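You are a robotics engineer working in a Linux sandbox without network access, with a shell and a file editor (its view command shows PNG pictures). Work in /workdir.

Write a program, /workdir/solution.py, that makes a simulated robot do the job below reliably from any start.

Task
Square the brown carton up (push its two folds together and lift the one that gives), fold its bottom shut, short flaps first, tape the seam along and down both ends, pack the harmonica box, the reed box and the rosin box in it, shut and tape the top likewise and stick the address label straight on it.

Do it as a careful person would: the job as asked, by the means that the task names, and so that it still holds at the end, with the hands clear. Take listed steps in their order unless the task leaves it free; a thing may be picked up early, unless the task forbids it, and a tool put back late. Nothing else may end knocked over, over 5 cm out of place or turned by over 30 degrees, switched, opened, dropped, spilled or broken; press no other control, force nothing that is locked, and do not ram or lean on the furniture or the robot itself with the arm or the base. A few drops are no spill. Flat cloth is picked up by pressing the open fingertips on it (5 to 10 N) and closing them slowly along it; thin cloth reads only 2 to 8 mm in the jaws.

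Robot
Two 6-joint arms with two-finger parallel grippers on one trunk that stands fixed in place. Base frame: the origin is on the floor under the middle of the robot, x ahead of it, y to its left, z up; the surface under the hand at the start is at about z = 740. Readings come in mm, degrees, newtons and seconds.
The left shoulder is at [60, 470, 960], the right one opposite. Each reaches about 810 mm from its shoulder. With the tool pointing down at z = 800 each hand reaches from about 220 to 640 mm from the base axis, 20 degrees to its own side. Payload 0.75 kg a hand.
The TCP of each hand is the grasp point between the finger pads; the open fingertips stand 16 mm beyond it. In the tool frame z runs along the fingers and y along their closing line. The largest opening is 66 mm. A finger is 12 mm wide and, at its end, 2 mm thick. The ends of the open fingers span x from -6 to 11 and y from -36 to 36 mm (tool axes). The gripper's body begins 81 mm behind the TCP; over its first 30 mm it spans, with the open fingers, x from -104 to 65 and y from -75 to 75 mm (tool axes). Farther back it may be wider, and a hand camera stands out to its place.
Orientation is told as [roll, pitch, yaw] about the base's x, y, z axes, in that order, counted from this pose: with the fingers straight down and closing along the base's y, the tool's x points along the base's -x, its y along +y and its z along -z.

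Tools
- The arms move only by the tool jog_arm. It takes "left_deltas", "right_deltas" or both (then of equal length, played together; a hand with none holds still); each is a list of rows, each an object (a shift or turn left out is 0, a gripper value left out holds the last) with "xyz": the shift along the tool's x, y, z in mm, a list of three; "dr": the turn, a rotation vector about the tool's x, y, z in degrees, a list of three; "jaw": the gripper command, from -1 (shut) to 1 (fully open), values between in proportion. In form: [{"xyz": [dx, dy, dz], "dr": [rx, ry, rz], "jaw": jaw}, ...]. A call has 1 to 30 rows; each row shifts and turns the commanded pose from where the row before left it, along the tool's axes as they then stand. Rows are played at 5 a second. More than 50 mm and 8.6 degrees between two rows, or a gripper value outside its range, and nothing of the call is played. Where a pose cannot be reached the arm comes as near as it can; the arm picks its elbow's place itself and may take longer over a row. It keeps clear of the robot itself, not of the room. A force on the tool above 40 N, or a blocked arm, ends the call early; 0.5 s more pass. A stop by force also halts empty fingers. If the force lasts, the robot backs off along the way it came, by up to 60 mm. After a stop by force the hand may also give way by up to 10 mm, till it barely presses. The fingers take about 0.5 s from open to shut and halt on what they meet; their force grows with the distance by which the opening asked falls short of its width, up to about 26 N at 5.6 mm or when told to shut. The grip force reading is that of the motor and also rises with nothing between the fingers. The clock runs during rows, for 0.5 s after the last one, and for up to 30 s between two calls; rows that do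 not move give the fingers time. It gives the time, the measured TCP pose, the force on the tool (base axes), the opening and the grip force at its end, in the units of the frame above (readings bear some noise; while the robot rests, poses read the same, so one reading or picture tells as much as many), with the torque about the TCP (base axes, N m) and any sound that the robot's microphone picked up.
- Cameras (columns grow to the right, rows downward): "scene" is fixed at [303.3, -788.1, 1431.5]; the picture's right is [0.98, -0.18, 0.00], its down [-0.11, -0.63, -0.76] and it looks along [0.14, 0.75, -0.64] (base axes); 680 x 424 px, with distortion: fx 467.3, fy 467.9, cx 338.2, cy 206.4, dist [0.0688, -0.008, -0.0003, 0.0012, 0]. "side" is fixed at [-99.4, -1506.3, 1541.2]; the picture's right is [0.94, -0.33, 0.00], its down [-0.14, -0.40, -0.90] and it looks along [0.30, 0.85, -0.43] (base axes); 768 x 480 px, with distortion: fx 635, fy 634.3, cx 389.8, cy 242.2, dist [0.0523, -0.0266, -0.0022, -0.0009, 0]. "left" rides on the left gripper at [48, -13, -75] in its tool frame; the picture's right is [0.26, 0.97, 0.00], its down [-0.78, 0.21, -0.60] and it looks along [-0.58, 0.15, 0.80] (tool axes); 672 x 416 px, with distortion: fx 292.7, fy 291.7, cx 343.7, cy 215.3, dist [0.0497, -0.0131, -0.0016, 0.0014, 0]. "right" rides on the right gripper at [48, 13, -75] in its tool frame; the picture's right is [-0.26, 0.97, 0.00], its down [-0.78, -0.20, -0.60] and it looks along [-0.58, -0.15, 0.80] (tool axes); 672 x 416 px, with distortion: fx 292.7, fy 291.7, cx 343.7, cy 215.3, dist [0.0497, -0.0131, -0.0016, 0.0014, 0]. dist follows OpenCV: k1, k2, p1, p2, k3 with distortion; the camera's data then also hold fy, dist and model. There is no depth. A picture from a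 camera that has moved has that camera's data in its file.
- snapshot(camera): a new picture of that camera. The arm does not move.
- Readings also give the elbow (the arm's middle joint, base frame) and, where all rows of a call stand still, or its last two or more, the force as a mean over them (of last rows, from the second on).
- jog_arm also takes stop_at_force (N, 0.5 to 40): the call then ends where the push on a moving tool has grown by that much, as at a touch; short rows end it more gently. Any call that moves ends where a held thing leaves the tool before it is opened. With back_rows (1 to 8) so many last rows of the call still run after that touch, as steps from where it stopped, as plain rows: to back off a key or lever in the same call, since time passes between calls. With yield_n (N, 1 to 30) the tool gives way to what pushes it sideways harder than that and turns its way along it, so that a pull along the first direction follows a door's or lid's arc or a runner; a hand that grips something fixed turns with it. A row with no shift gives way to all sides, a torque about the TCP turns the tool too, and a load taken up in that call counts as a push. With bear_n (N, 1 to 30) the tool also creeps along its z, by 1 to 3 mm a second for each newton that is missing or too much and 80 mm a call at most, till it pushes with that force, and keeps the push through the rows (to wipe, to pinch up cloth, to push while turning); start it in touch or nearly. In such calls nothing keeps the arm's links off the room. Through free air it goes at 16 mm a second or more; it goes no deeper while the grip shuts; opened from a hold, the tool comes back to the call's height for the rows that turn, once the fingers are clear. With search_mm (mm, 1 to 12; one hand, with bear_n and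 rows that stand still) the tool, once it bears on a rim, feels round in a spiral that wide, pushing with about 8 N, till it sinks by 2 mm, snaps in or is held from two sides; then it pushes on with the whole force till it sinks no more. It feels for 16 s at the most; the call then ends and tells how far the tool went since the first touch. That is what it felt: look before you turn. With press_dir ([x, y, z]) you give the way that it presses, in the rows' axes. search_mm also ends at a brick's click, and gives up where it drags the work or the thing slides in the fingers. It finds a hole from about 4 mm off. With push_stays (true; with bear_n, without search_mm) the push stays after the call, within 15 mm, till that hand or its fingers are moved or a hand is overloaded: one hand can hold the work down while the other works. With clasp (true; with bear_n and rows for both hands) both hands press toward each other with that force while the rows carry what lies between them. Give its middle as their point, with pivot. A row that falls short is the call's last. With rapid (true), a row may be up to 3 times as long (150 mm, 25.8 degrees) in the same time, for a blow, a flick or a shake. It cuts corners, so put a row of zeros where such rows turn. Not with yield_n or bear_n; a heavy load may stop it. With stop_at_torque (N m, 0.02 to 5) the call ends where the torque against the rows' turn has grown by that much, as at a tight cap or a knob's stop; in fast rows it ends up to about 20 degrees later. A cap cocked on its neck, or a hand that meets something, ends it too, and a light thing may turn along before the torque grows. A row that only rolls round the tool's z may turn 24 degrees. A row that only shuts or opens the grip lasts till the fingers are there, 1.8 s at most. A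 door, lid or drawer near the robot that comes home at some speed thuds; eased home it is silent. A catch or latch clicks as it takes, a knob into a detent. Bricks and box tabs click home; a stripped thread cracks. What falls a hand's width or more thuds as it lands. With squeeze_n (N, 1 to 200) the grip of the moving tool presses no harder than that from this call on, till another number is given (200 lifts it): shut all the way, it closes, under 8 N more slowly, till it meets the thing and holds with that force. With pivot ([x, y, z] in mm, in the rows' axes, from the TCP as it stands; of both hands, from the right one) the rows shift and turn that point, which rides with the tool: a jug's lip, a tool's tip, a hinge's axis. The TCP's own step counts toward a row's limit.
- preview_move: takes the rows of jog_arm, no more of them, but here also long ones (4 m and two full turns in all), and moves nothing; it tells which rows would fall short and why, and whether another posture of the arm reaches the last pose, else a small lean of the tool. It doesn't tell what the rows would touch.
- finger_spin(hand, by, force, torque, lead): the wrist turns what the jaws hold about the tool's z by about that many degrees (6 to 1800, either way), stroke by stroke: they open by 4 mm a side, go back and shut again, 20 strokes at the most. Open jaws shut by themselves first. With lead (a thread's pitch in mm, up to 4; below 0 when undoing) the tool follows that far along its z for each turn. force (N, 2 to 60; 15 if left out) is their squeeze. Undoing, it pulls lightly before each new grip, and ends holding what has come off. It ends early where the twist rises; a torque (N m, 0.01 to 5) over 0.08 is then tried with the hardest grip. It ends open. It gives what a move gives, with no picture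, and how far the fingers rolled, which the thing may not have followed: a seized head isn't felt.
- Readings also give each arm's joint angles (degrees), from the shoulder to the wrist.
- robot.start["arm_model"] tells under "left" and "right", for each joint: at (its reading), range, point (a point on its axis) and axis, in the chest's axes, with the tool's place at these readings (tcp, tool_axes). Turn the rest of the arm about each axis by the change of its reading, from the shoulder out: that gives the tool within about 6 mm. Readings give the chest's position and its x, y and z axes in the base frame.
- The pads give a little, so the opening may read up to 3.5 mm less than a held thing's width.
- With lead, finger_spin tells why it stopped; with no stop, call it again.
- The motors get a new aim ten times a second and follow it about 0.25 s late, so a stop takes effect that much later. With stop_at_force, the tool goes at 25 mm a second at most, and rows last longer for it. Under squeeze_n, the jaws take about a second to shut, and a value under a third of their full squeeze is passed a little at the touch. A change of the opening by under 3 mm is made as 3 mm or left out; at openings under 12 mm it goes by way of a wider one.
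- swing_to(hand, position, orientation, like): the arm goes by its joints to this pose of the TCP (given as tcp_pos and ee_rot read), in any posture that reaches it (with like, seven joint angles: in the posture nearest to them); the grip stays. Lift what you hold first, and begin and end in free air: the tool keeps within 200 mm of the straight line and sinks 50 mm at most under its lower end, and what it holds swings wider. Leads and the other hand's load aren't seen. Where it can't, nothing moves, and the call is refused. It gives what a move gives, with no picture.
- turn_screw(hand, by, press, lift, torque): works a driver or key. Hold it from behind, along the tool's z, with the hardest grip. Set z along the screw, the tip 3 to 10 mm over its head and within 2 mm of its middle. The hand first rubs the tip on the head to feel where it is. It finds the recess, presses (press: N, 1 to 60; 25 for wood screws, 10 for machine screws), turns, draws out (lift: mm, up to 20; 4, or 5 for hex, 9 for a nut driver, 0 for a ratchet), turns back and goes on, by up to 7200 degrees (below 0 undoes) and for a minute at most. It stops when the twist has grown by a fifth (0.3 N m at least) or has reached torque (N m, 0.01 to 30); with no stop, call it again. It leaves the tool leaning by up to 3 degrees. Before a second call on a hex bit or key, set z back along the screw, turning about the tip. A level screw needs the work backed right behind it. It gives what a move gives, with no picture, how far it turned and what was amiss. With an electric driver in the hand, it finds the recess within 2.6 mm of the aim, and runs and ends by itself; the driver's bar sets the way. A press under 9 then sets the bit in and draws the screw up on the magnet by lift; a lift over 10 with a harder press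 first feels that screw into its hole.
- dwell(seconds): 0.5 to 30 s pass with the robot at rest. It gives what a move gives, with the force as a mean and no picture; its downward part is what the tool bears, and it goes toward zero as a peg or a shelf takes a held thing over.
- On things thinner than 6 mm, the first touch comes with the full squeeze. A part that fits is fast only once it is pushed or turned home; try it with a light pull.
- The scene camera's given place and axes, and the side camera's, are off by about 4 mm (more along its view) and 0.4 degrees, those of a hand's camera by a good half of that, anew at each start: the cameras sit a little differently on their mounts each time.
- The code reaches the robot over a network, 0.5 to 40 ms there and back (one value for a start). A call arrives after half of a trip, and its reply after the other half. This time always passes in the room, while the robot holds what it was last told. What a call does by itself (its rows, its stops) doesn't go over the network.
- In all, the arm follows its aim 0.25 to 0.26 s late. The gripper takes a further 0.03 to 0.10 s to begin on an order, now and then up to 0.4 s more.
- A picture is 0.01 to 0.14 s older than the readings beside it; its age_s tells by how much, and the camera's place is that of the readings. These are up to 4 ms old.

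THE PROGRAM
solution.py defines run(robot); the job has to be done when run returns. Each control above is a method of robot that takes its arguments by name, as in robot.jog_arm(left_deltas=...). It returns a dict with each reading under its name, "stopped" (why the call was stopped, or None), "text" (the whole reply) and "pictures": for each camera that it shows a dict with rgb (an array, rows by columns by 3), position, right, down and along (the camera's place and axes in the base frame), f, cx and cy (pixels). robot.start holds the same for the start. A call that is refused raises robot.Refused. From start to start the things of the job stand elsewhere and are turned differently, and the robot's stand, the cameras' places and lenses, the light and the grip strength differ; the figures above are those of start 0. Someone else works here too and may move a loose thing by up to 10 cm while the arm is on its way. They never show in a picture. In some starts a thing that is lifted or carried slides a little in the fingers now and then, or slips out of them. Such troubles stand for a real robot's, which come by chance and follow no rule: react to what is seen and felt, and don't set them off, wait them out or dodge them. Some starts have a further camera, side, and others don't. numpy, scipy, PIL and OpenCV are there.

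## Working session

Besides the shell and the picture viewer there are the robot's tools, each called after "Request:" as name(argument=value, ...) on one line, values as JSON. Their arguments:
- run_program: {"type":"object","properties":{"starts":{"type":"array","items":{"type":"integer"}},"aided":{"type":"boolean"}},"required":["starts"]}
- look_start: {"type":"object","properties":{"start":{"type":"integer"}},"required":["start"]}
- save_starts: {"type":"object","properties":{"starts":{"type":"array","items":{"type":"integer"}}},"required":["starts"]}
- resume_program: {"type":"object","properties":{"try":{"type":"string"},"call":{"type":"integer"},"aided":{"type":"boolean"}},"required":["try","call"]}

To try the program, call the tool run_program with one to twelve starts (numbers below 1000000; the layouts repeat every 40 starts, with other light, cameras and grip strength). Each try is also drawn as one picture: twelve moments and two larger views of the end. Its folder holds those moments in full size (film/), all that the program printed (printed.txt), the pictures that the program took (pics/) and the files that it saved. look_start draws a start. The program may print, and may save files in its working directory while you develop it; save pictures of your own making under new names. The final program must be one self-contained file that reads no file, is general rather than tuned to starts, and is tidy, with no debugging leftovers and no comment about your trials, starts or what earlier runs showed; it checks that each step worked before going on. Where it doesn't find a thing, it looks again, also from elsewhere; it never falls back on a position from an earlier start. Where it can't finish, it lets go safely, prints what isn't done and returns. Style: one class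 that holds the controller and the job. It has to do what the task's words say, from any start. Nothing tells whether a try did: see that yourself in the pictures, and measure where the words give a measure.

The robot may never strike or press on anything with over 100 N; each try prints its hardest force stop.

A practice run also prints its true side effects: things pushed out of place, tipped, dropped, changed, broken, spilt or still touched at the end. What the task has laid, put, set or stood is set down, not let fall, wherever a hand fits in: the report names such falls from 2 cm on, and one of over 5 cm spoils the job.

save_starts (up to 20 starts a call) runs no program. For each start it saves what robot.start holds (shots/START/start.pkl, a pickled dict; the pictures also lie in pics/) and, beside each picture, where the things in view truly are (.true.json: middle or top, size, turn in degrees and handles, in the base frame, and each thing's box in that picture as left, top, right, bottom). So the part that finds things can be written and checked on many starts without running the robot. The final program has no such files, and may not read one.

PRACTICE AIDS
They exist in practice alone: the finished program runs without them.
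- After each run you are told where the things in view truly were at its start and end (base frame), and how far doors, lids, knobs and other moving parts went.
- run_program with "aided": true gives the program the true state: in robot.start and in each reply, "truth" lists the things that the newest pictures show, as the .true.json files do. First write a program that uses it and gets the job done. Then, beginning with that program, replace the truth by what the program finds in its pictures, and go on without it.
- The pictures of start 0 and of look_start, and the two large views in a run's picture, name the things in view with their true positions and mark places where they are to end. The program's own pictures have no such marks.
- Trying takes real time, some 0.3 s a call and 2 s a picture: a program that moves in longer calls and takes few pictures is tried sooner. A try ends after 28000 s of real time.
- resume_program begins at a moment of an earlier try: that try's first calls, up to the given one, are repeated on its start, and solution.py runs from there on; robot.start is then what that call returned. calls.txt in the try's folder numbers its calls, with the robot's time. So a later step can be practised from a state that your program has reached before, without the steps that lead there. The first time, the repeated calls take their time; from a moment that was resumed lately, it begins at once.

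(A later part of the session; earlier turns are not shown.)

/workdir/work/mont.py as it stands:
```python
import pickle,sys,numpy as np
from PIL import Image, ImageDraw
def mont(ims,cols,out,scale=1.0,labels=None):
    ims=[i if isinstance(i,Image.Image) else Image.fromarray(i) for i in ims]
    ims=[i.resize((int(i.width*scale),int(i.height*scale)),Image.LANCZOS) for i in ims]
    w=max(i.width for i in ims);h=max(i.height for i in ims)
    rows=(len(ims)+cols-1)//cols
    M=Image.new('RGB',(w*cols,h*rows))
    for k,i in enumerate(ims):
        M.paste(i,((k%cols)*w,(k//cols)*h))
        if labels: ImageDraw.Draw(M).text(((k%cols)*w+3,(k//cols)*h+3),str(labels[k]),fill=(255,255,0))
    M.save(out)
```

```bash
cd /workdir; for f in 50_square 52_stand 55_clasp 58_pack; do echo "### $f"; cat work/src/$f.py; done
```

```text
### 50_square

    # ---- Squaring the carton

    def square_up(self, fold, yaw, shift, over=138):
        """Opens the flat carton whose left fold is at fold, its tube along yaw, and sets its creases square."""
        axes = rz(yaw)

        def at(x, y, z):
            return vec(*fold, TABLE) + axes @ vec(x, y, z)

        def stop(roll, push=0.35, slid=0, back=0, up=0):
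            """The left fingertips on the table against the left fold."""
            return tip_at(at(-14 * push, 2 - 10 * push - slid + back, up - 4), lean(yaw - 85, 33 + slid / 3.5, roll))

        def poke(angle, push, back=0, up=0):
            """The right fingertips' corner against the right fold, which is raised by angle."""
            tool = lean(yaw + np.interp(angle, (10, 45), (65, 80)), np.interp(angle, (10, 50), (40, 45)))
            return tip_at(at(-6 * push, -240 - 171 * cos(angle) + 26 * push * cos(angle / 2) - back,
                             171 * sin(angle) - 26 * push * sin(angle / 2) + up - 0.5), tool)

        def fork(roll, angle, slid=0, push=0.35, back=0, up=0):
            """The open right fingers astride the raised fold."""
            tool = lean(yaw + 90, 18, roll)
            lower = vec(0, -240 - slid - 170 * cos(angle) - 3 * sin(angle) + 20 * cos(max(angle, 72)) / sin(max(angle, 72)),
                        170 * sin(angle) - 14)
            upright = np.interp(angle, (70, 82), (0, 1))
            press = ((1 - upright) * 26 * push * vec(-0.2, cos(angle / 2), -0.35 * sin(angle / 2))
                     + upright * vec(0, 1, -7))
            return at(*lower + press + vec(0, 33 * cos(18) - back, 33 * sin(18) + up)) - tool @ vec(2, 0, 16), tool

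        self.grip({LEFT: 0, RIGHT: 0})
        (roll,), q = self.choose(LEFT, lambda r: [stop(r, 0, 0, 12, 40), stop(r, 0, 0, 12, 4), stop(r, 0, shift, 0, 4)],
                                 [(90,), (-90,)], ignore=("carton",))
        self.travel(LEFT, q)
        _, q = self.choose(RIGHT, lambda: [poke(0, 0, 14, 40), poke(0, 0), poke(30, 0), poke(65, 0)], [()], ignore=("carton",))
        self.travel(RIGHT, q)
        self.follow({LEFT: [stop(roll, 0, 0, 12), stop(roll, 0)], RIGHT: [poke(0, 0, 14), poke(0, 0)]}, step=6)
        self.show("in")
        angles = [0, 4, 8, 16, 25, 35, 45, 55, 65, 55, 45, 35, 25]
        pushes = np.interp(angles, (8, 25), (1.2, 0.3))
        self.follow({LEFT: [stop(roll, p) for p in pushes], RIGHT: [poke(a, p) for a, p in zip(angles, pushes)]}, step=8)
        self.go(RIGHT, poke(25, 0, 20, 8), step=8)
        self.go(RIGHT, poke(25, 0, 30, 60))
        self.show("free")
        rest = 14
        self.grip({RIGHT: OPENING})
        (twist,), q = self.choose(RIGHT, lambda r: [fork(r, rest, 0, 0, 30, 60), fork(r, rest, 0, 0, 25, 8), fork(r, 45), fork(r, 70),
                                                    fork(r, 70, shift), fork(r, 100, shift), fork(r, over, shift)],
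                                  [(90,), (-90,)], ignore=("carton",))
        self.travel(RIGHT, q)
        self.go(RIGHT, fork(twist, rest, 0, 0, 25, 8))
        self.go(RIGHT, fork(twist, rest, 0, 0, 0, 3), *[fork(twist, a) for a in np.linspace(rest, 70, 10)[1:]], step=8)
        self.show("70")
        self.follow({LEFT: [stop(roll, 0, shift, 0, 4)], RIGHT: [fork(twist, 70, shift)]}, step=8)
        self.show("shift")
        self.go(RIGHT, *[fork(twist, a, shift) for a in (76, 82, 87)], step=8)
        lead, moved = 0, 0
        for _ in range(3):
            self.show("87")
            moved = (self.miss(LEFT) @ axes)[1] + 2
            lead = moved - (self.miss(RIGHT) @ axes)[1]
            self.go(RIGHT, fork(twist, 87, shift - lead), step=8)
        self.show("87"); self.save("s1")
        self.follow({LEFT: [stop(roll, 0, shift, 30, 20), stop(roll, 0, shift, 90, 70)],
                     RIGHT: [fork(twist, 92, shift - lead), fork(twist, 100, shift - (lead + moved) / 2)]}, step=10)
        shift -= moved
        self.show("100")
        self.go(LEFT, stop(roll, 0, shift, 210, 190))
        self.go(RIGHT, *[fork(twist, a, shift) for a in (104, 110)], step=8)
        self.show("110")
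        slide = lambda a: shift + max(0, 170 * (cos(110) - cos(a)))
        self.go(RIGHT, *[fork(twist, a, slide(a)) for a in np.linspace(110, over, 8)], step=6)
        shift = slide(over)
        self.show("over")
        for _ in range(2):
            self.call("dwell", seconds=30)
        self.show("dwelt")
        self.go(RIGHT, *[fork(twist, a, shift) for a in np.linspace(over, 88, 10)], fork(twist, 88, shift, 0, 20, 45), step=8)
        self.show("free"); self.save("s2")
### 52_stand

    def stand_up(self, middle, yaw, place, new_yaw):
        """Takes the lying tube by its upper near flap and stands it at place, that end up."""
        def tipped(pitch, lift):
            """The tube pitched up over its far lower edge, which is drawn to its place on the way."""
            late = max(pitch, 60)
            frame = rz(yaw + (late - 60) / 30 * wrap(new_yaw - yaw))
            first = vec(*middle, 0) + rz(yaw) @ vec(0, -TALL, 0)
            last = vec(*place, 0) + frame @ (vec(0, -BREADTH, 0) + rx(90 - late) @ vec(0, 2 * BREADTH, 2 * TALL))
            axes = frame @ rx(90 - pitch)
            centre = first + min(pitch / 50, 1) * (last - first) - axes @ vec(0, BREADTH, TALL)
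            return vec(*centre[:2], TABLE + BREADTH * cos(pitch) + TALL * sin(pitch) + lift), axes

        def hold(box, along, tilt, roll, back=0):
            tool = lean(0, tilt, roll)
            flap = placed(box, (vec(0, BREADTH - 2, WALL), rx(-8)))
            return placed(flap, (vec(along, 0, TALL - WALL - 11) - back * tool[:, 2], tool))

        track = [tipped(*step) for step in ((0, 0), (10, 2), (20, 3), (30, 4), (40, 6), (50, 8), (60, 8), (68, 5), (76, 4), (84, 3), (90, 0))]

        def way(*option):
            return [hold(track[0], *option, 50), *[hold(box, *option) for box in track], hold(track[-1], *option, 50)]

        self.grip({LEFT: 48})
        option, q = self.choose(LEFT, way, [(*spot, roll) for spot in ((-55, 50), (-70, 40), (-70, 30)) for roll in (0, 180)], ignore=("carton",))
        self.travel(LEFT, q)
        poses = way(*option)
        self.go(LEFT, poses[1], step=10)
        self.show("at")
        self.grip({LEFT: 0})
        for k in (3, 5, 7, 9, 11):
            self.go(LEFT, *poses[k - 1:k + 1], step=10, angle=3)
            self.show("tip")
        self.grip({LEFT: 40})
        self.go(LEFT, poses[-1], step=10)
        self.show("free")
### 55_clasp

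    # ---- Moving the whole carton

    @staticmethod
    def clasp(hand, tilt, roll, box, off=0, force=12):
        """A hand's pose with its open fingertips on the short wall of its side, level with the origin of box."""
        inward = vec(-SIDE[hand], 0, 0)
        pose = touching(-(LENGTH + off) * inward, lean(90 + 90 * SIDE[hand], tilt, roll), inward)
        return pressing(hand, placed(box, pose), (0 if off else force) * box[1] @ inward)

    def clasp_along(self, track, hold, options, common=((),)):
        """Takes the carton between the hands along track, its frames. hold(hand, frame, off, *option) is a hand's pose."""
        def way(hand, *option):
            steps = [(shifted(track[0], 15 * UP), 25), (track[0], 4), *[(box, 0) for box in track],
                     (track[-1], 6), (shifted(track[-1], 15 * UP), 25)]
            return [hold(hand, *step, *option) for step in steps]

        self.grip({h: OPENING for h in HANDS})
        ways = self.ready_both(way, {h: options for h in HANDS}, common, ignore=("carton",))
        self.follow(part(ways, 1, 3), step=6)
        self.show("clasp")
        self.follow(part(ways, 3, -3), step=9, angle=4)
        self.show("carried")
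        self.follow(part(ways, -3), step=6)
        self.show("free")

    def swivel(self, top, before, yaw, after):
        """Slides the carton along its seam, turns it on the spot to yaw, and slides it along its seam again."""
        spot = top[0] - 45 * UP + before * top[1][:, 0]
        swing = turn_between(top[1], rz(yaw))[2]
        track = [shifted(top, -45 * UP), *[(spot, top[1] @ rz(share * swing)) for share in (0, 0.5, 1)],
                 (spot + after * rz(yaw)[:, 0], rz(yaw))]
        self.clasp_along(track, lambda hand, box, off, tilt, roll: self.clasp(hand, tilt, roll, box, off, 9),
                         list(itertools.product((30, 42, 55), (0, 180))))

    def shove(self, top, place):
        """Slides the upright carton to place, held between the finger pads: first along its seam, then across."""
        first = vec(*top[0][:2], TABLE + 72)
        way = vec(*place, TABLE + 74) - first
        track = [(p, top[1]) for p in (first, first + top[1][:, 0] * (way @ top[1][:, 0]), first + way)]
        self.clasp_along(track, lambda hand, box, off: self.clasp(hand, 78, 0, box, off), [()])

    def turn_over(self, top, place):
        """Lifts the taped carton between the finger pads, rolls it over and sets it down at place."""
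        first, last = top[0] - 72 * UP, vec(*place, TABLE + 72)
        aloft = vec(*(first + last)[:2] / 2, TABLE + 225)
        steps = [(first, 0), (first + 90 * UP, 0), *[(aloft, over) for over in np.linspace(0, 180, 9)],
                 *[(last + up * UP, 180) for up in (100, 15, -2)]]

        def hold(hand, step, off, sense, skew):
            middle, over = step
            return self.clasp(hand, 90 - 12 * cos(over), 180, (middle, top[1] @ rx(sense * over + skew)), off)

        self.clasp_along(steps, hold, [(0,), (18,), (-18,)], [(1,), (-1,)])
### 58_pack

    # ---- Moving the small boxes

    def carry(self, hand, name, frame, routes):
        """Takes the box that lies at frame and sets it down along the best of routes: lists of its poses."""
        size = ITEMS[name]
        self.room.pop(name, None)

        def grasp(tilt, roll):
            return tip_at((0, 0, 8 - size[2] / 2), lean(0, tilt, roll))

        def score(poses, gap):
            return self.rate(hand, poses, gap=gap, other=self.other_arm(hand))

        plans = []
        for hold in itertools.starmap(grasp, itertools.product((0, 12, -12, 22, -22, 40, -40), (0, 180))):
            tool = placed(frame, hold)
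            first, path = score([shifted(tool, 70 * UP), tool], OPENING)
            for route in routes if first > 0 else ():
                poses = [placed(pose, hold) for pose in route]
                second, later = score(poses, size[1] + 10)
                if second > 0:
                    plans.append((min(first, second) + 0.05 * (first + second), path[0], tool, later[0], poses, hold, route))
        if not plans:
            raise RuntimeError(f"the {hand} hand finds no way to move the {name}")
        merit, q, tool, later, poses, hold, route = max(plans, key=lambda plan: plan[0])
        self.note(name, hold[1][:, 2], "score %.0f" % merit)
        self.grip({hand: OPENING})
        self.travel(hand, q)
        self.go(hand, shifted(tool, 30 * UP))
        self.settle({hand: shifted(tool, 30 * UP)})
        self.nudge(hand, -30 * UP, step=8)
        self.grip({hand: 0}, squeeze_n=10)
        self.show("gripped", ("scene",))
        self.load[hand] = np.array([(*seen_from(hold, (vec(x, 0, 0), np.eye(3)))[0], size[1] / 2)
                                    for x in np.linspace(size[1] - size[0], size[0] - size[1], 3) / 2])
        self.go(hand, shifted(tool, 70 * UP), step=10)
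        self.travel(hand, later)
        self.settle({hand: poses[0]})
        beyond = self.goal(hand)[0] - poses[0][0]
        poses = [shifted(pose, beyond) for pose in poses]
        self.go(hand, *poses[1:-1], step=12)
        self.go(hand, poses[-1], step=5)
        self.show("down", ("scene",))
        self.grip({hand: size[1] + 8}, squeeze_n=200)
        self.load[hand] = np.zeros((0, 4))
        self.go(hand, *poses[-2::-1], step=12)
        self.show("out", ("scene",))
        return route[-1]

    def pack(self, top, frames):
        """Sets the two long boxes side by side in the middle of the carton and the small one across them."""
        for k, (x, y) in enumerate(((1, 0), (-1, 0), (0, 1), (0, -1))):
            self.room[f"side {k}"] = block(placed(top, (vec(x * LENGTH, y * BREADTH, -8) - 2 * vec(x, y, 0), np.eye(3)))[0],
                                           (4 + 243 * abs(y), 4 + 173 * abs(x), 188), heading(top[1][:, 0]))
        del self.room["carton"]
        for name, side, level in (("reed box", 1, 0), ("harmonica box", -1, 0), ("rosin box", 0, 29)):
            _, width, height = ITEMS[name]
            rest = level - 95 + width / 2 * sin(15 * abs(side)) + height / 2 * cos(15 * side)
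            steps = [(0, 135, 0), (0, 20, 0), (0, -40 + level, 0), (28, -48 + level, 15), (28, rest, 15)]
            routes = [[placed(top, (vec(0, y * side, z), rx(roll * side) @ rz(about))) for y, z, roll in steps] for about in (0, 180)]
            self.carry(LEFT, name, frames[name], routes)
        for k in range(4):
            del self.room[f"side {k}"]
```

```bash
cd /workdir; for f in 60_fold 70_tape 80_label; do echo "### $f"; cat work/src/$f.py; done; echo '### sol'; cat solution.py; echo '### dev'; cat work/dev.py; cat /tmp/dry/dr.py
```

```text
### 60_fold

    # ---- Folding the flaps

    def fold_short(self, top, over=150):
        """Folds in both short flaps of the opening top, so far and for so long that they spring back to level."""
        def push(hand, angle, roll, back=0):
            end = SIDE[hand]
            normal = vec(end * cos(angle), 0, sin(angle))
            point = vec(end * 120, 0, -3.5) + 64 * vec(-end * sin(angle), 0, cos(angle)) + (3.5 + back) * normal
            tool = lean(90 + 90 * end, np.interp(angle, (95, 150), (42, 8)), roll)
            return placed(top, touching(point, tool, -normal))

        def way(hand, roll):
            return [shifted(push(hand, 0, roll, 15), 45 * UP), push(hand, 0, roll, 12),
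                    *[push(hand, a, roll) for a in np.linspace(0, over, 10)],
                    push(hand, 120, roll, 5), push(hand, 95, roll, 10), backed(push(hand, 90, roll, 30), 70)]

        self.grip({h: 0 for h in HANDS})
        ways = self.ready_both(way, {h: [(0,), (180,)] for h in HANDS}, ignore=("carton",))
        self.follow(part(ways, 1, -3), step=8)
        for seconds in (4, 8, 16):
            self.settle({h: ways[h][-4] for h in HANDS})
            self.call("dwell", seconds=seconds)
        self.show("dwelt", ("scene",))
        self.follow(part(ways, -3), step=12)
        self.show("free")

    def fold_long(self, top, side, angle=80):
        """Takes a long flap by its left edge and turns it in, pressing the carton on the table meanwhile."""
        def pinch(angle, tilt, roll, back=0):
            flap = placed(top, (vec(0, side * (BREADTH - 1.75), 0), rx(side * angle)))
            return placed(flap, (vec(-LENGTH + 14 - back, 0, 64), lean(0, tilt, roll)))

        angles = np.linspace(0, angle, 9)

        def way(*option):
            return [pinch(0, *option, 55), *[pinch(a, *option) for a in angles], pinch(0.5 * angle, *option),
                    pinch(0.5 * angle, *option, 55)]

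        self.grip({LEFT: 36})
        option, q = self.choose(LEFT, way, itertools.product((85, 75), (0, 180)), ignore=("carton",))
        self.travel(LEFT, q)
        self.go(LEFT, pinch(0, *option), step=8)
        self.show("at")
        self.grip({LEFT: 0})
        self.show("pinched")
        forces = np.interp(angles, (0, 20, 45, 80), (8, 9, 5, 2.5))
        for a, f in zip(angles, forces):
            self.go(LEFT, pressing(LEFT, pinch(a, *option), -f * UP, (0, 0, 0)), step=8)
            self.show("%d" % a, ("scene",))
        self.go(LEFT, *[pinch(a, *option) for a in (0.75 * angle, 0.5 * angle)], step=8)
        self.grip({LEFT: 36})
        self.go(LEFT, way(*option)[-1], step=10)
        self.show("free")

    def hold_shut(self, top, force=14):
        """Presses the near long flap down with the right hand, then both with the open left fingers astride the seam."""
        def helper(tilt, roll, angle, back=0):
            normal = vec(0, -cos(angle), sin(angle))
            point = vec(70, 1.75 - BREADTH, 0) + 58 * vec(0, sin(angle), cos(angle)) + (1.75 + back) * normal
            return placed(top, touching(point, lean(90, tilt, roll), -normal))

        def press(tilt, roll, height, force=0):
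            pose = placed(top, tip_at((-75, np.interp(height, (5, 52), (0, 13)), 2 + height), lean(0, tilt, roll)))
            return pressing(LEFT, pose, -force * UP)

        def way(hand, *option):
            if hand == LEFT:
                return [press(*option, 95)] * 6 + [press(*option, height) for height in (52, 25, 0)]
            return [shifted(helper(*option, 30, 20), 35 * UP), *[helper(*option, a) for a in (35, 50, 65, 78, 88, 88, 88, 88)]]

        self.grip({LEFT: OPENING, RIGHT: 0})
        ways = self.ready_both(way, {LEFT: list(itertools.product((35, 45), (0, 180))),
                                     RIGHT: list(itertools.product((25, 40), (0, 180)))}, ignore=("carton",))
        self.follow(part(ways, 1, 6), step=8)
        self.settle({RIGHT: ways[RIGHT][5]})
        self.show("near")
        self.go(LEFT, *ways[LEFT][6:], step=8)
        self.go(LEFT, pressing(LEFT, ways[LEFT][-1], -force * UP), step=6)
        self.show("both")
        self.nudge(RIGHT, 60 * UP)
        self.show("held")
### 70_tape

    # ---- Taping

    def take_gun(self, gun):
        """Takes the gun, which lies on its side in the frame gun, by its handle."""
        self.on_gun = vec(-38, -16.5, -3), lean(0, 45, 180)
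        grasp = placed(gun, self.on_gun)
        self.grip({RIGHT: 50})
        _, q = self.choose(RIGHT, lambda: [shifted(grasp, 70 * UP), grasp], [()], ignore=("gun",))
        self.travel(RIGHT, q)
        self.go(RIGHT, shifted(grasp, 35 * UP))
        self.go(RIGHT, grasp, step=8)
        self.settle({RIGHT: grasp})
        self.show("at gun")
        self.grip({RIGHT: 0})
        self.burden[RIGHT] = 4.5, vec(25, -17, 26)
        self.load[RIGHT] = np.column_stack([(GUN[:, :3] - self.on_gun[0]) @ self.on_gun[1], GUN[:, 3]])
        self.go(RIGHT, shifted(grasp, 30 * UP), shifted(grasp, 150 * UP), step=8)
        del self.room["gun"]
        self.show("lifted")

    def rolling(self, top, x, z, pitch, force=(0, 0), y=0):
        """The right hand's pose with the gun's roller at x along the seam and z over the flaps, pushing with force."""
        axes = ry(pitch) @ rx(90)
        pose = placed(placed(top, (vec(x, y, z) - axes @ ROLLER, axes)), self.on_gun)
        return pressing(RIGHT, pose, top[1] @ vec(force[0], 0, force[1]), (ROLLER - self.on_gun[0]) @ self.on_gun[1])

    def tape(self, top):
        """With the left hand on the shut flaps: tapes up the right end, along the seam and down the left end."""
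        end = LENGTH + 11
        first = [(end + 30, -47, 88), (end, -47, 88), (end, -47, 88, (-5, 0)), (end, -5, 88, (-5, 0)), (end, 4, 86, (-2.5, 0)),
                 (end - 7, 15, 84), (LENGTH - 12, 14, 80, (0, -3)), (LENGTH - 25, 14, 80, (0, -6)), (5, 14, 80, (0, -6))]
        second = [(20 - LENGTH, 14, 66, (0, -6)), (-LENGTH - 4, 13, 56, (0, -3)), (-end - 9, 6, 45), (-end - 7, -6, 36),
                  (-end, -10, 32, (5, 0)), (-end, -48, 32, (5, 0))]
        cut = [(-end - 2, -48, 48), (-end - 10, -48, 66), (-end - 60, -40, 70), (-end - 60, 50, 70)]
        first, second, cut = ([self.rolling(top, *step) for step in steps] for steps in (first, second, cut))

        def aside(azimuth, tilt, roll, height=0):
            return placed(top, tip_at((-10, 60 + height / 2, 2 + height), lean(azimuth, tilt, roll)))

        _, q = self.choose(RIGHT, lambda: first + second + cut, [()], ignore=("carton",))
        self.travel(RIGHT, q)
        self.settle({RIGHT: first[0]})
        self.go(RIGHT, *first[1:3], step=5, hold=2)
        self.show("on"); self.roller(top)
        self.go(RIGHT, *first[3:], step=6)
        self.show("half"); self.roller(top)
        self.go(LEFT, shifted(self.pose(LEFT), 15 * UP), placed(top, tip_at((-130, 30, 60), lean(-10, 45, 0))), step=10)
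        self.grip({LEFT: 0})
        option, q = self.choose(LEFT, lambda *o: [aside(*o, 30), aside(*o)], itertools.product((-45, -60, -75), (50, 60), (0, 180)),
                                ignore=("carton",), other=self.other_arm(LEFT))
        self.travel(LEFT, q)
        self.go(LEFT, aside(*option), pressing(LEFT, aside(*option), -12 * UP), step=6)
        self.save("t1")
        self.go(RIGHT, *second, step=6)
        self.show("second", ("side",)); self.roller(top)
        for pose in cut:
            self.go(RIGHT, pose, step=10); self.roller(top)
        self.go(LEFT, aside(*option, 50), step=10)
        self.show("free")

    def return_gun(self, gun):
        grasp = placed(gun, self.on_gun)
        _, q = self.choose(RIGHT, lambda: [shifted(grasp, 90 * UP), shifted(grasp, 45 * UP)], [()])
        self.travel(RIGHT, q)
        self.go(RIGHT, shifted(grasp, 20 * UP))
        self.go(RIGHT, grasp, step=5)
        self.burden[RIGHT], self.load[RIGHT] = (0, np.zeros(3)), np.zeros((0, 4))
        self.go(RIGHT, grasp, hold=1)
        self.show("down")
        self.grip({RIGHT: 50})
        self.go(RIGHT, shifted(grasp, 70 * UP), step=10)
        self.room["gun"] = blocks(gun, *GUN_BOXES)
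        self.show("back")
### 80_label

    # ---- The label

    def take_label(self, label):
        """Pinches the label's free end, whose middle is the origin of label, and peels it off the feeder."""
        def pinch(tilt, roll, back=0, up=0):
            tool = lean(0, tilt, roll)
            return placed(label, (vec(15 - back, 0, up) - tool @ vec(2, 0, 16), tool))

        def way(*option):
            return [pinch(*option, 35, 25), pinch(*option, 25), pinch(*option), pinch(*option, 0, 30), pinch(*option, 25, 100)]

        self.grip({LEFT: 22})
        option, q = self.choose(LEFT, way, itertools.product((65, 55, 45), (90, -90)), ignore=("feeder",))
        self.travel(LEFT, q)
        poses = way(*option)
        self.go(LEFT, poses[1], step=8)
        self.settle({LEFT: poses[1]})
        self.nudge(LEFT, poses[2][0] - poses[1][0], step=6)
        self.show("at label")
        self.grip({LEFT: 0})
        self.show("pinched")
        self.go(LEFT, *poses[3:], step=6)
        self.show("peeled")
### sol
import sys; sys.path.insert(0,'/workdir/work')
from dev import *
def run(robot):
    b=Dev(robot,'053/s16')
    top=(vec(426,-114,842.5),rz(-46))
    def sh(tag,cams=('scene','side')):
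        b.show(tag,cams); t=b.truth.get('address label')
        if t: log('    label',(vec(*t['centre'])-top[0])@top[1],t['yaw'],t['tilt'],t['foot_top_z'])
    b.take_label((vec(463,70,815),rz(0))); sh('held')
    def lay(side,tilt,roll,h,back=0):
        tool=lean(0,tilt,roll)
        return placed(top,(vec(-42-back,42*side,4+h)-tool@vec(2,0,16),tool))
    def press(az,tilt,roll,x,y,h=0,f=0):
        return pressing(RIGHT,placed(top,tip_at((x,y,2+h),lean(az,tilt,roll))),-f*UP)
    o,q=b.choose(LEFT,lambda *o:[lay(*o,95),lay(*o,0),lay(*o,4,40)],itertools.product((1,-1),(60,55),(90,-90)),ignore=('carton',))
    b.travel(LEFT,q); y=42*o[0]
    sh('over'); b.save('s1')
    for h in (70,55,40,25,10,0):
        b.go(LEFT,lay(*o,h),step=5); sh('h%d'%h)
    b.grip({RIGHT:0})
    r,q=b.choose(RIGHT,lambda *r:[press(*r,30,y,50),press(*r,30,y)],itertools.product((90,135,180),(20,35),(0,90,-90,180)),ignore=('carton',),other=b.other_arm(LEFT))
    b.travel(RIGHT,q); b.go(RIGHT,press(*r,30,y),press(*r,30,y,0,6),step=6); sh('pressed',('scene','side','left'))
    b.call('jog_arm',left_deltas=[{'jaw':-0.7}]); b.go(LEFT,lay(*o,4),hold=2); sh('open',('scene','side','left'))
    for back in (10,20,40):
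        b.go(LEFT,lay(*o,4,back),step=4); sh('back',('scene','side','left'))
    b.go(LEFT,lay(*o,80,90)); b.go(RIGHT,press(*r,30,y,60)); sh('free',('scene','side','left'))
    b.save('s2')
### dev
import sys,os,pickle,time
sys.path.insert(0,'/workdir/work')
os.system('cat /workdir/work/src/*.py > job_copy.py'); sys.path.insert(0,os.getcwd())
from job_copy import *
import job_copy
np.set_printoptions(suppress=True,linewidth=200,precision=1)
LOG=open('log.txt','w')
def log(*a): print(*a,file=LOG,flush=True)
CAL={1:{'right':vec(-.3,0,.2,.86,-.69,-2.65),'left':vec(.53,.28,-.65,-.79,.15,.86)}}
C=('scene','side')
class Dev(Packer):
    def __init__(s,robot,state=None,cal=None):
        s.n=0; s.truth={}
        if state:
            st=robot.start; robot0=FakeRobot(1); super().__init__(robot0); s.robot=robot
        else: super().__init__(robot)
        if cal:
            s.offset={h:CAL[cal][h].copy() for h in HANDS}; s.aimed={h:s.joints(h) for h in HANDS}
        if state:
            if not state.startswith('/'):
                import glob; r,n=state.split('/'); state=glob.glob(f'/workdir/runs/{r}_*/{n}.pkl')[0]
            s.__dict__.update(pickle.load(open(state,'rb')))
            s.room={k:[v] if isinstance(v,tuple) else v for k,v in s.room.items()}
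    def save(s,name):
        d={k:v for k,v in s.__dict__.items() if k!='robot'}; d['last']={k:v for k,v in s.last.items() if k not in('pictures','truth')}
        pickle.dump(d,open(name+'.pkl','wb')); log('SAVED',name,'call',s.n)
    def call(s,name,**k):
        s.n+=1; r=super().call(name,**k)
        if r.get('stopped'): log('  STOP',r['stopped'][:160])
        for ln in r.get('text','').splitlines():
            if any(w in ln.lower() for w in ('sound','heard','microphone')): log('  SOUND',ln[:200])
        if name=='snapshot': s.truth.update({t['name'].replace('brown carton ',''):t for t in r.get('truth',[])})
        return r
    def note(s,*a): log('  ',*a)
    def say(s,tag='',hs=HANDS):
        log(tag,'#%d t=%.0f'%(s.n,s.last['clock']),*['%s p%s e%s F%s g%.1f'%(h[0].upper(),s.pose(h)[0].round().astype(int),s.miss(h),np.round(s.last[h+'_force']).astype(int),s.gap(h)) for h in hs])
    def show(s,tag='',cams=C,hs=HANDS):
        s.truth={}
        for c in cams: s.call('snapshot',camera=c)
        s.say(tag,hs); T=s.truth; c=T.get('brown carton',{})
        log('     carton',c.get('centre'),c.get('yaw'),c.get('tilt'),' '.join('%s=%d'%(''.join(w[0] for w in k.split()),t['now']) for k,t in sorted(T.items()) if 'now' in t and t['now'] and k!='back wall'))
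    def room1(s):
        s.room.update(feeder=block((535,70,778),(150,120,76)),gun=blocks((vec(414,-586,769),rz(10)),*GUN_BOXES),leaflet=block((770,-260,890),(240,340,300)),
            harmonica=block((274,33,755),(115,40,30),102),reed=block((369,109,753),(85,52,26),-75),rosin=block((513,178,754),(55,45,28),156))
class FakeRobot:
    Refused=KeyError
    def __init__(s,i=1): s.start=pickle.load(open(f'/workdir/shots/{i}/start.pkl','rb'))
class Dry(Dev):
    quiet=False
    def call(s,name,**k):
        for h in HANDS:
            rows=k.get(h+'_deltas') or [{}]
            if 'jaw' in rows[-1]: s.last[h+'_finger_gap']=(rows[-1]['jaw']+1)*33
            q=s.aimed[h]-s.offset[h]; p,R=forward(h,q); s.last[h+'_joint angles']=np.insert(q,2,0); s.last[h+'_tcp_pos']=p
            s.last[h+'_ee_rot']=Rotation.from_matrix(R@DOWN.T).as_euler('xyz',degrees=True)
        s.last['clock']+=.5+.2*max(len(k.get(h+'_deltas',[])) for h in HANDS)
        return {'stopped':None}
    def note(s,*a):
        if not s.quiet: print('  ',*a)
    def show(s,*a,**k): s.truth={}
    def save(s,*a): pass
def explain(b,hand,poses,ignore=()):
    for p in poses:
        w=p[0]-HAND*p[1][:,2]-SHOULDER[hand]
        print(p[0].round(),round(np.linalg.norm(w)),[(q.round(),round(b.clearance(hand,q,ignore,None,False))) for q in inverse(hand,p)])
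def _choose(s,hand,way,options,**k):
    options=list(options)
    try: return Packer.choose(s,hand,way,options,**k)
    except RuntimeError:
        if not s.quiet:
            o=max(options,key=lambda o:(s.rate(hand,way(*o),**k)[0],sum(bool(inverse(hand,p)) for p in way(*o)))); print(o); explain(s,hand,way(*o),k.get('ignore',()))
        raise
Dry.choose=_choose
def _both(s,way,options,common=((),),**k):
    try: return Packer.ready_both(s,way,options,common,**k)
    except RuntimeError:
        if not s.quiet:
            for hand in HANDS:
                R=[(s.rate(hand,way(hand,*o),**k)[0],sum(bool(inverse(hand,p)) for p in way(hand,*o)),o) for o in [(*c,*o) for c in common for o in options[hand]]]; R.sort(reverse=True)
                print(hand,[(round(r[0]),r[2]) for r in R[:6]])
                if R[0][0]<0: explain(s,hand,way(hand,*R[0][2]),k.get('ignore',()))
        raise
Dry.ready_both=_both
def true_top(s,p,yaw):
    c=s.truth.get('brown carton')
    if not c or 'inside' not in s.truth: return p,rz(yaw)
    return vec(*s.truth['inside']['top'][:2],p[2]),rz(yaw+wrap(c['yaw']-yaw,180))
Dev.true_top=true_top
def true_gun(s):
    """corrects on_gun from the truth"""
    t=s.truth.get('blue tape gun')
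    if not t: return
    p,R=s.pose(RIGHT); c=R.T@(vec(*t['centre'])-p); h=R.T@(vec(*t['handles'][0])-p)
    G=s.on_gun[1].T  # gun axes in tool
    a,bb=unit(G@vec(-93.4,-17,0)),unit(h-c); G=turn(np.degrees(np.cross(a,bb)))@G
    new=(-G.T@c,G.T); old=s.on_gun
    log('   on_gun',new[0],turn_between(old[1],new[1]),'roller moved in tool',(ROLLER-new[0])@new[1]-(ROLLER-old[0])@old[1])
    s.on_gun=new
def roller(s,top):
    p,R=s.pose(RIGHT); r=p+R@((ROLLER-s.on_gun[0])@s.on_gun[1]); log('     roller',(r-top[0])@top[1],[ (k,t) for k,t in s.truth.items() if 'tape' in k and 'gun' not in k])
Dev.true_gun=true_gun; Dev.roller=roller
def true_item(s,name):
    t=s.truth.get(name) or s.memo[name]
    return vec(*t['centre']),rz(t['yaw'])
Dev.true_item=true_item
GUNF=(vec(414,-586,769),rz(10))
def tt(b,top):
    top=b.true_top(top[0],heading(top[1][:,0])); log('TOP',top[0],round(heading(top[1][:,0]))); return top
def room(b,top,h): b.room['carton']=block((*top[0][:2],(740+top[0][2]+h)/2),(247,177,top[0][2]+h-740),heading(top[1][:,0]))
def park(b): b.travel(RIGHT,inverse(RIGHT,(vec(380,-520,1020),lean(0,20,0)))[0])
def _swing(s,hand,target):
    s.aimed[hand]=target; return Packer.swing(s,hand,target)
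Dry.swing=_swing
def why(b,hand,poses,ignore=('carton',),other=None,gap=None):
    out=[]
    if not all(inverse(hand,p) for p in poses): return 'unreach %s'%[i for i,p in enumerate(poses) if not inverse(hand,p)]
    for first in inverse(hand,poses[0]):
        f=b.chain({hand:poses[1:]},{hand:first},60,15)
        if not f: out.append('jump'); continue
        P=np.array(f[0][hand]); names=list(b.room)
        cl={n:min(b.clearance(hand,q,[m for m in names if m!=n],None,False,gap) for q in P) for n in names if n not in ignore}
        cl['self']=min(b.clearance(hand,q,names,None,False,gap) for q in P)-.01
        if other is not None: cl['other']=min(b.clearance(hand,q,names,other,False,gap) for q in P)
        n=min(cl,key=cl.get)
        out.append('q4 %d..%d q5 %d..%d q6 %d..%d q3>%d q2<%d %s %d first %d'%(P[:,3].min(),P[:,3].max(),P[:,4].min(),P[:,4].max(),P[:,5].min(),P[:,5].max(),P[:,2].min(),P[:,1].max(),n,cl[n],b.clearance(hand,first,(),other,True,gap)))
    return out
def _choose(s,hand,way,options,**k):
    options=list(options)
    try: return Packer.choose(s,hand,way,options,**k)
    except RuntimeError:
        if not s.quiet:
            for o in sorted(options,key=lambda o:-s.rate(hand,way(*o),**k)[0])[:6]: print('  ',hand,o,why(s,hand,way(*o),**{'ignore':(),**k}))
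        raise
Dry.choose=_choose
def _both(s,way,options,common=((),),**k):
    try: return Packer.ready_both(s,way,options,common,**k)
    except RuntimeError:
        if not s.quiet:
            for hand in HANDS:
                for o in sorted([(*c,*o) for c in common for o in options[hand]],key=lambda o:-s.rate(hand,way(hand,*o),**k)[0])[:4]: print('  ',hand,o,why(s,hand,way(hand,*o),**k))
        raise
Dry.ready_both=_both
import sys; sys.path.insert(0,'/workdir/work')
import dev
dev.Dev=dev.Dry
src=open('/workdir/solution.py').read(); g={}; exec(src,g); g['run'](dev.FakeRobot())
```

View /workdir/start0/pics/000_scene.png

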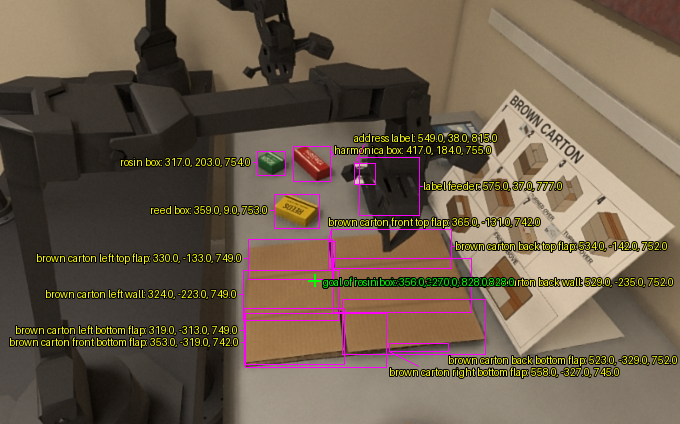

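```bash
cd /workdir; cat work/film.py work/lg work/build.sh work/tr.py; ls runs | tail -5; ls runs/053_start1 runs/053_start1/film; ls runs/053_start1/pics | tail -8; tail -30 runs/053_start1/log.txt | cut -c1-220
```

```text
import sys,glob,os;sys.path.insert(0,'/workdir/work')
from mont import *
# film.py cam cols scale [crop x0,y0,x1,y1|-] [first:last:step] [run]
run=sys.argv[6] if len(sys.argv)>6 else sorted(glob.glob('/workdir/runs/*'))[-1]
cams=sys.argv[1].split(',')
F=[f for f in sorted(glob.glob(run+'/pics/*.png'),key=lambda f:int(os.path.basename(f).split('_')[0])) if os.path.basename(f)[:-4].split('_')[1] in cams and not os.path.basename(f).startswith('000')]
if len(sys.argv)>5 and sys.argv[5]!='-': F=F[slice(*[int(v) if v else None for v in sys.argv[5].split(':')])]
I=[Image.open(f).convert('RGB') for f in F]
if len(sys.argv)>4 and sys.argv[4]!='-': I=[i.crop([int(v) for v in sys.argv[4].split(',')]) for i in I]
mont(I,int(sys.argv[2]),'/workdir/work/c1.png',float(sys.argv[3]),[os.path.basename(f)[:-4] for f in F])
#!/bin/bash
cat $(ls -d /workdir/runs/* | tail -1)/log.txt
#!/bin/bash
cat /workdir/work/src/*.py > /workdir/work/job.py
import json,glob
def truth(i):
    T={}
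    for c in ['scene','side','left','right']:
        try: d=json.load(open(f'/workdir/shots/{i}/pics/000_{c}.true.json'))
        except: continue
        for t in d['things']: T.setdefault(t['name'],t)
    return T
049_start1
050_start1
051_start1
052_start1
053_start1
runs/053_start1:
__pycache__
calls.txt
film
film.png
job_copy.py
log.txt
pics
printed.txt
s11.pkl
s12.pkl
s13.pkl
s14.pkl
s15.pkl
s16.pkl
solution.py
t1.pkl

runs/053_start1/film:
00_491s.png
01_557s.png
02_667s.png
03_755s.png
04_762s.png
05_789s.png
06_798s.png
07_831s.png
08_888s.png
09_910s.png
10_979s.png
11_998s.png
578_scene.json
578_scene.png
579_side.json
579_side.png
582_scene.json
582_scene.png
583_side.json
583_side.png
     carton [489.0, -55.0, 792.0] -46.0 90 bbf=90 btf=90 fbf=90 ftf=90 ltf=90 lw=89 rtf=90 rw=89
     roller [130.9  -0.2 -58.6] []
  SOUND heard: rip, snap, rip, rip, rip
  SOUND heard: rip, rip
half #516 t=940 L p[368 -57 862] e[  9.8 -15.6  39.7] F[ 1 -1 19] g65.9 R p[ 435 -119 1043] e[ 4.2 -1.  19.6] F[ 1 -1  4] g23.1
     carton [489.0, -55.0, 792.0] -46.0 90 bbf=90 btf=90 fbf=90 ftf=90 ltf=90 lw=89 rbf=89 rtf=90
     roller [10.8  1.2 18.1] []
   left chooses (-45, 50, 0) score 20
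  SOUND heard: rip
SAVED t1 call 521
  SOUND heard: rip, rip, rip, rip
  SOUND heard: rip
  SOUND heard: rip, snap, rip
second #525 t=970 L p[462 -56 861] e[  8.  -10.9  38.6] F[-2  3 18] g0.0 R p[247  80 911] e[-14.3   7.9   4.2] F[-4  5 -1] g22.1
     carton [489.0, -55.0, 792.0] -46.0 90 bbf=90 btf=90 fbf=90 ftf=90 ltf=90 lw=89 rbf=89 rtf=90
     roller [-130.9    1.2  -55.7] []
     roller [-137.2    0.6  -61.1] []
     roller [-152.6    2.3  -55.9] []
     roller [-195.4    1.3  -36.7] []
  SOUND heard: snap
     roller [-194.7   -0.6   46.9] []
free #532 t=979 L p[481 -36 904] e[ 0.3  1.1 -7.6] F[ 0  0 -4] g0.0 R p[ 272   51 1070] e[-0.2  0.7 -2.4] F[ 0  2 -8] g22.1
     carton [489.0, -55.0, 792.0] -46.0 90 btf=90 fbf=90 ftf=90 lbf=89 ltf=90 lw=89 rbf=89 rtf=90 rw=89
   right chooses () score 17
down #539 t=994 L p[482 -36 910] e[ 2.1  0.9 -1.4] F[ 2  0 -2] g0.0 R p[ 381 -610  766] e[ 1.6 -1.6 -0.1] F[-2  3  4] g21.8
     carton [489.0, -55.0, 792.0] -46.0 90 btf=90 fbf=90 ftf=90 lbf=89 ltf=90 lw=89 rtf=90 rw=89
back #543 t=998 L p[483 -36 911] e[ 2.4  1.  -0.3] F[ 2 -2 -2] g0.0 R p[ 377 -608  832] e[-2.4  1.1 -3.6] F[ 1  0 -5] g49.8
     carton [489.0, -55.0, 792.0] -46.0 90 btf=90 fbf=90 ftf=90 lbf=89 ltf=90 lw=89 rtf=90 rw=89
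{'name': 'blue tape gun', 'centre': [421.0, -587.0, 769.0], 'size': [307.0, 125.0, 58.0], 'yaw': 10.0, 'tilt': 0, 'foot_top_z': [740.0, 798.0], 'handles': [[332.0, -620.0, 769.0]]}
SAVED s16 call 543
```

```bash
cd /workdir; ls runs/023_start0/pics; python3 -c "
from PIL import Image
im=Image.open('shots/0/pics/000_scene.png');print(im.size)
"; cd /tmp/dry; timeout 600 python3 dr.py 2>&1 | tail -20 | cut -c1-250
```

```text
000_left.json
000_left.png
000_right.json
000_right.png
000_scene.json
000_scene.png
000_side.json
000_side.png
003_right.json
003_right.png
006_left.json
006_left.png
(680, 424)
   left chooses (45, -90) score 11
   left chooses (-1, 60, -90) score 17
   right chooses (90, 35, 90) score -0
   right (90, 35, 90) ['q4 8..16 q5 10..19 q6 70..77 q3>117 q2<14 other -100 first -100', 'q4 -171..-163 q5 -19..-10 q6 -109..-102 q3>117 q2<14 other -100 first -100']
   right (90, 35, 180) ['q4 8..14 q5 10..19 q6 161..168 q3>117 q2<14 other -100 first -100', 'q4 -171..-165 q5 -19..-10 q6 -18..-11 q3>117 q2<14 other -100 first -100']
   right (90, 35, 0) ['q4 7..13 q5 11..20 q6 -17..-11 q3>116 q2<14 other -100 first -100', 'q4 -172..-166 q5 -20..-11 q6 162..168 q3>116 q2<14 other -100 first -100']
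   right (90, 35, -90) ['q4 7..14 q5 10..19 q6 -107..-100 q3>117 q2<14 other -100 first -100', 'q4 -172..-165 q5 -19..-10 q6 72..79 q3>117 q2<14 other -100 first -100']
   right (90, 20, 180) ['q4 2..2 q5 33..42 q6 174..174 q3>104 q2<18 other -100 first -100']
   right (90, 20, 0) ['q4 2..2 q5 34..43 q6 -5..-5 q3>103 q2<18 other -100 first -100']
Traceback (most recent call last):
  File "/tmp/dry/dr.py", line 4, in <module>
    src=open('/workdir/solution.py').read(); g={}; exec(src,g); g['run'](dev.FakeRobot())
                                                                ~~~~~~~~^^^^^^^^^^^^^^^^^
  File "<string>", line 21, in run
  File "/workdir/work/dev.py", line 129, in _choose
    try: return Packer.choose(s,hand,way,options,**k)
                ~~~~~~~~~~~~~^^^^^^^^^^^^^^^^^^^^^^^^
  File "/tmp/dry/job_copy.py", line 500, in choose
    raise RuntimeError(f"the {hand} hand has no room or reach for the next move")
RuntimeError: the right hand has no room or reach for the next move
```

```bash
cd /workdir; sed -i 's/other=b.other_arm(LEFT))/other=b.other_arm(RIGHT))/' solution.py; cd /tmp/dry; timeout 600 python3 dr.py 2>&1 | tail -20 | cut -c1-250; grep -n "^54[0-9]" /workdir/runs/053_start1/calls.txt | cut -c1-150
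```

```text
   left chooses (45, -90) score 11
   left chooses (-1, 60, -90) score 17
   right chooses (180, 35, 180) score 31
540:540 995.9 s jog_arm
541:541 997.9 s jog_arm
542:542 997.9 s snapshot
543:543 998.0 s snapshot
```

Request:
resume_program(try="053_start1", call=543, aided=true)

```text
start 1: the program ran to its end; ended at 1053 s after 68 calls; force stops 1, the hardest at 40 N; side effects: none; picture: runs/054_start1/film.png
truly, at the start (base frame, mm): brown carton middle [390.0, -165.0, 742.0], turned -90.0 degrees; harmonica box middle [274.0, 33.0, 755.0], turned 102.0 degrees; brown carton inside top [345.0, -165.0, 828.0], turned -90.0 degrees; reed box middle [369.0, 109.0, 753.0], turned -75.0 degrees; rosin box middle [513.0, 178.0, 754.0], turned 156.0 degrees; address label middle [520.0, 70.0, 815.0], turned -90.0 degrees; brown carton back wall middle [390.0, -335.0, 752.0], turned to 178.0 degrees (shut 90.0, open 0.0); brown carton back top flap middle [484.0, -335.0, 752.0], turned to 0.0 degrees (shut 90.0, open 0.0); brown carton front top flap middle [484.0, -165.0, 742.0], turned to 0.0 degrees (shut 90.0, open 0.0); brown carton left wall middle [390.0, -130.0, 749.0], turned to 2.0 degrees (shut 90.0, open 0.0); brown carton left top flap middle [480.0, -130.0, 749.0], turned to 0.0 degrees (shut 90.0, open 0.0); brown carton back bottom flap middle [296.0, -335.0, 752.0], turned to 0.0 degrees (shut 90.0, open 0.0); brown carton front bottom flap middle [296.0, -165.0, 742.0], turned to 0.0 degrees (shut 90.0, open 0.0); brown carton left bottom flap middle [300.0, -130.0, 749.0], turned to 0.0 degrees (shut 90.0, open 0.0); label feeder middle [546.0, 70.0, 777.0], turned -90.0 degrees; blue tape gun middle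 [414.0, -586.0, 769.0], turned 10.0 degrees
truly, at the end (base frame, mm): brown carton middle [491.0, -58.0, 792.0], turned -46.0 degrees; rosin box middle [513.0, 180.0, 754.0], turned 156.0 degrees; address label middle [396.0, -143.0, 845.0], turned -136.0 degrees; brown carton back top flap middle [398.0, -149.0, 843.0], turned to 90.3 degrees (shut 90.0, open 0.0); brown carton right top flap middle [483.0, -175.0, 839.0], turned to 90.0 degrees (shut 90.0, open 0.0); brown carton front top flap middle [460.0, -87.0, 843.0], turned to 90.2 degrees (shut 90.0, open 0.0); brown carton left top flap middle [375.0, -61.0, 839.0], turned to 90.0 degrees (shut 90.0, open 0.0); brown carton back wall middle [366.0, -179.0, 792.0], turned to 90.6 degrees (shut 90.0, open 0.0); brown carton left wall middle [344.0, -30.0, 792.0], turned to 89.4 degrees (shut 90.0, open 0.0); brown carton right wall middle [513.0, -206.0, 792.0], turned to 89.4 degrees (shut 90.0, open 0.0); brown carton back bottom flap middle [398.0, -149.0, 742.0], turned to 90.0 degrees (shut 90.0, open 0.0); brown carton front bottom flap middle [460.0, -87.0, 742.0], turned to 90.0 degrees (shut 90.0, open 0.0); brown carton left bottom flap middle [375.0, -61.0, 745.0], turned to 89.7 degrees (shut 90.0, open 0.0); label feeder middle [546.0, 70.0, 777.0], turned -90.0 degrees; carton leaflet middle [799.0, -250.0, 873.0], turned -90.0 degrees; blue tape gun middle [421.0, -587.0, 769.0], turned 10.0 degrees
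truly, parts that move: brown carton back wall turns from 90 (shut) to 0 (open) degrees: 178 at the start, 90.6 to 178 on the way, 90.6 at the end; brown carton back top flap turns from 90 (shut) to 0 (open) degrees: 0 at the start, -0.3 to 90.3 on the way, 90.3 at the end; brown carton front top flap turns from 90 (shut) to 0 (open) degrees: 0 at the start, 0 to 90.3 on the way, 90.2 at the end; brown carton left wall turns from 90 (shut) to 0 (open) degrees: 2 at the start, 2 to 89.4 on the way, 89.4 at the end; brown carton left top flap turns from 90 (shut) to 0 (open) degrees: 0 at the start, 0 to 148.4 on the way, 90 at the end; brown carton back bottom flap turns from 90 (shut) to 0 (open) degrees: 0 at the start, 0 to 90.3 on the way, 90 at the end; brown carton front bottom flap turns from 90 (shut) to 0 (open) degrees: 0 at the start, 0 to 90.2 on the way, 90 at the end; brown carton left bottom flap turns from 90 (shut) to 0 (open) degrees: 0 at the start, 0 to 90 on the way, 89.7 at the end
```

```bash
cd /workdir; work/lg | cut -c1-200 | grep -v "^     carton"; python3 work/film.py side 4 1.0 300,100,620,320 -
```

```text
   left chooses (45, -90) score 11
at label #553 t=1014 L p[465  71 826] e[-0.2  3.5 -0.4] F[-5  6  2] g22.1 R p[ 377 -608  834] e[-2.4  0.4 -2.1] F[ 2 -1 -3] g49.8
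pinched #556 t=1015 L p[472  70 843] e[ 6.5  3.1 16.5] F[-8  8 15] g0.0 R p[ 377 -608  834] e[-2.4  0.4 -2. ] F[ 1 -1 -3] g49.8
peeled #559 t=1019 L p[440  76 921] e[-2.   3.9 -5. ] F[ 4 -6 -3] g0.0 R p[ 377 -609  834] e[-2.4  0.2 -1.8] F[ 1  0 -3] g49.8
held #561 t=1019 L p[440  76 921] e[-2.   3.9 -5. ] F[ 4 -6 -3] g0.0 R p[ 377 -609  834] e[-2.4  0.2 -1.8] F[ 1  0 -3] g49.8
    label [-103.4  167.9   30.5] -90.0 56 [827.0, 919.0]
   left chooses (-1, 60, -90) score 17
over #564 t=1022 L p[357 -98 949] e[-1.   3.4 -0.2] F[-4  6  2] g0.0 R p[ 377 -609  834] e[-2.7 -0.1 -1.9] F[ 1  0 -3] g49.8
    label [-12.8 -39.1  70.5] -136.0 43 [877.0, 949.0]
SAVED s1 call 564
h70 #567 t=1024 L p[ 358 -100  923] e[-0.3  1.1 -1.1] F[1 0 3] g0.0 R p[ 377 -609  834] e[-2.7 -0.1 -1.8] F[ 0 -1 -3] g49.8
    label [-11.3 -40.5  44.5] -136.0 43 [850.0, 924.0]
h55 #570 t=1025 L p[ 358 -101  908] e[-0.3  0.6 -1.2] F[ 1 -1  3] g0.0 R p[ 377 -609  834] e[-2.7 -0.2 -1.8] F[ 0  0 -2] g49.8
    label [ -6.4 -41.1  33.5] -136.0 36 [844.0, 908.0]
h40 #573 t=1026 L p[ 358 -101  892] e[-0.8  0.9 -2.2] F[1 0 3] g0.0 R p[ 377 -609  834] e[-2.7 -0.2 -1.7] F[ 1 -1 -2] g49.8
    label [ -3.5 -41.1  25.5] -136.0 25 [844.0, 892.0]
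h25 #576 t=1027 L p[ 358 -100  877] e[-0.7  1.2 -2.5] F[ 0 -1  3] g0.0 R p[ 377 -609  834] e[-2.7 -0.2 -1.7] F[ 0 -1 -2] g49.8
    label [ -1.4 -40.3  18.5] -136.0 16 [844.0, 877.0]
h10 #579 t=1028 L p[ 358 -101  864] e[-0.9  1.  -0.3] F[-2  2  4] g0.0 R p[ 377 -609  834] e[-2.7 -0.3 -1.6] F[ 0  0 -3] g49.8
    label [ -0.7 -41.   11.5] -136.0 0 [844.0, 864.0]
h0 #582 t=1030 L p[ 359 -102  863] e[ 0.3 -0.2  8.5] F[-4  7 10] g0.0 R p[ 377 -609  834] e[-2.7 -0.3 -1.6] F[ 1  0 -1] g49.8
    label [  1.4 -41.7  11.5] -136.0 0 [844.0, 863.0]
   right chooses (180, 35, 180) score 31
pressed #589 t=1042 L p[ 359 -102  863] e[ 0.3 -0.8  8.5] F[-2  5 10] g0.0 R p[ 424 -173  859] e[2.8 2.6 8.3] F[-2 -3 11] g0.0
    label [  1.4 -41.7  11.5] -136.0 0 [844.0, 863.0]
open #594 t=1045 L p[ 358 -101  860] e[-0.6  0.7  1.6] F[ 2 -4  0] g10.1 R p[ 424 -172  859] e[2.6 2.8 8.3] F[-2 -2 10] g0.0
    label [  0.  -41.7   7.5] -136.0 0 [844.0, 855.0]
back #598 t=1046 L p[354 -93 857] e[ 2.4  1.4 -1.1] F[ 4 -8 -3] g9.7 R p[ 424 -172  859] e[2.6 2.8 8.3] F[-2 -3 10] g0.0
    label [  0.  -41.7   4.5] -136.0 0 [844.0, 849.0]
back #602 t=1048 L p[348 -86 857] e[ 3.4  1.6 -1. ] F[ 4 -9 -2] g9.7 R p[ 424 -172  859] e[2.6 2.8 8.3] F[-2 -2 10] g0.0
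    label [  0.  -41.7   2.5] -136.0 0 [844.0, 846.0]
back #606 t=1049 L p[335 -71 858] e[ 4.   1.7 -1. ] F[ 4 -7 -1] g9.7 R p[ 424 -172  859] e[2.6 2.9 8.3] F[-2 -1 10] g0.0
    label [  0.  -41.7   2.5] -136.0 0 [844.0, 846.0]
free #611 t=1052 L p[297 -36 929] e[ 1.1  1.  -5.4] F[ 3 -5 -4] g10.1 R p[ 424 -174  914] e[-0.1 -1.3 -6. ] F[ 0  0 -4] g0.0
    label [  0.  -41.7   2.5] -136.0 0 [844.0, 846.0]
SAVED s2 call 611
```

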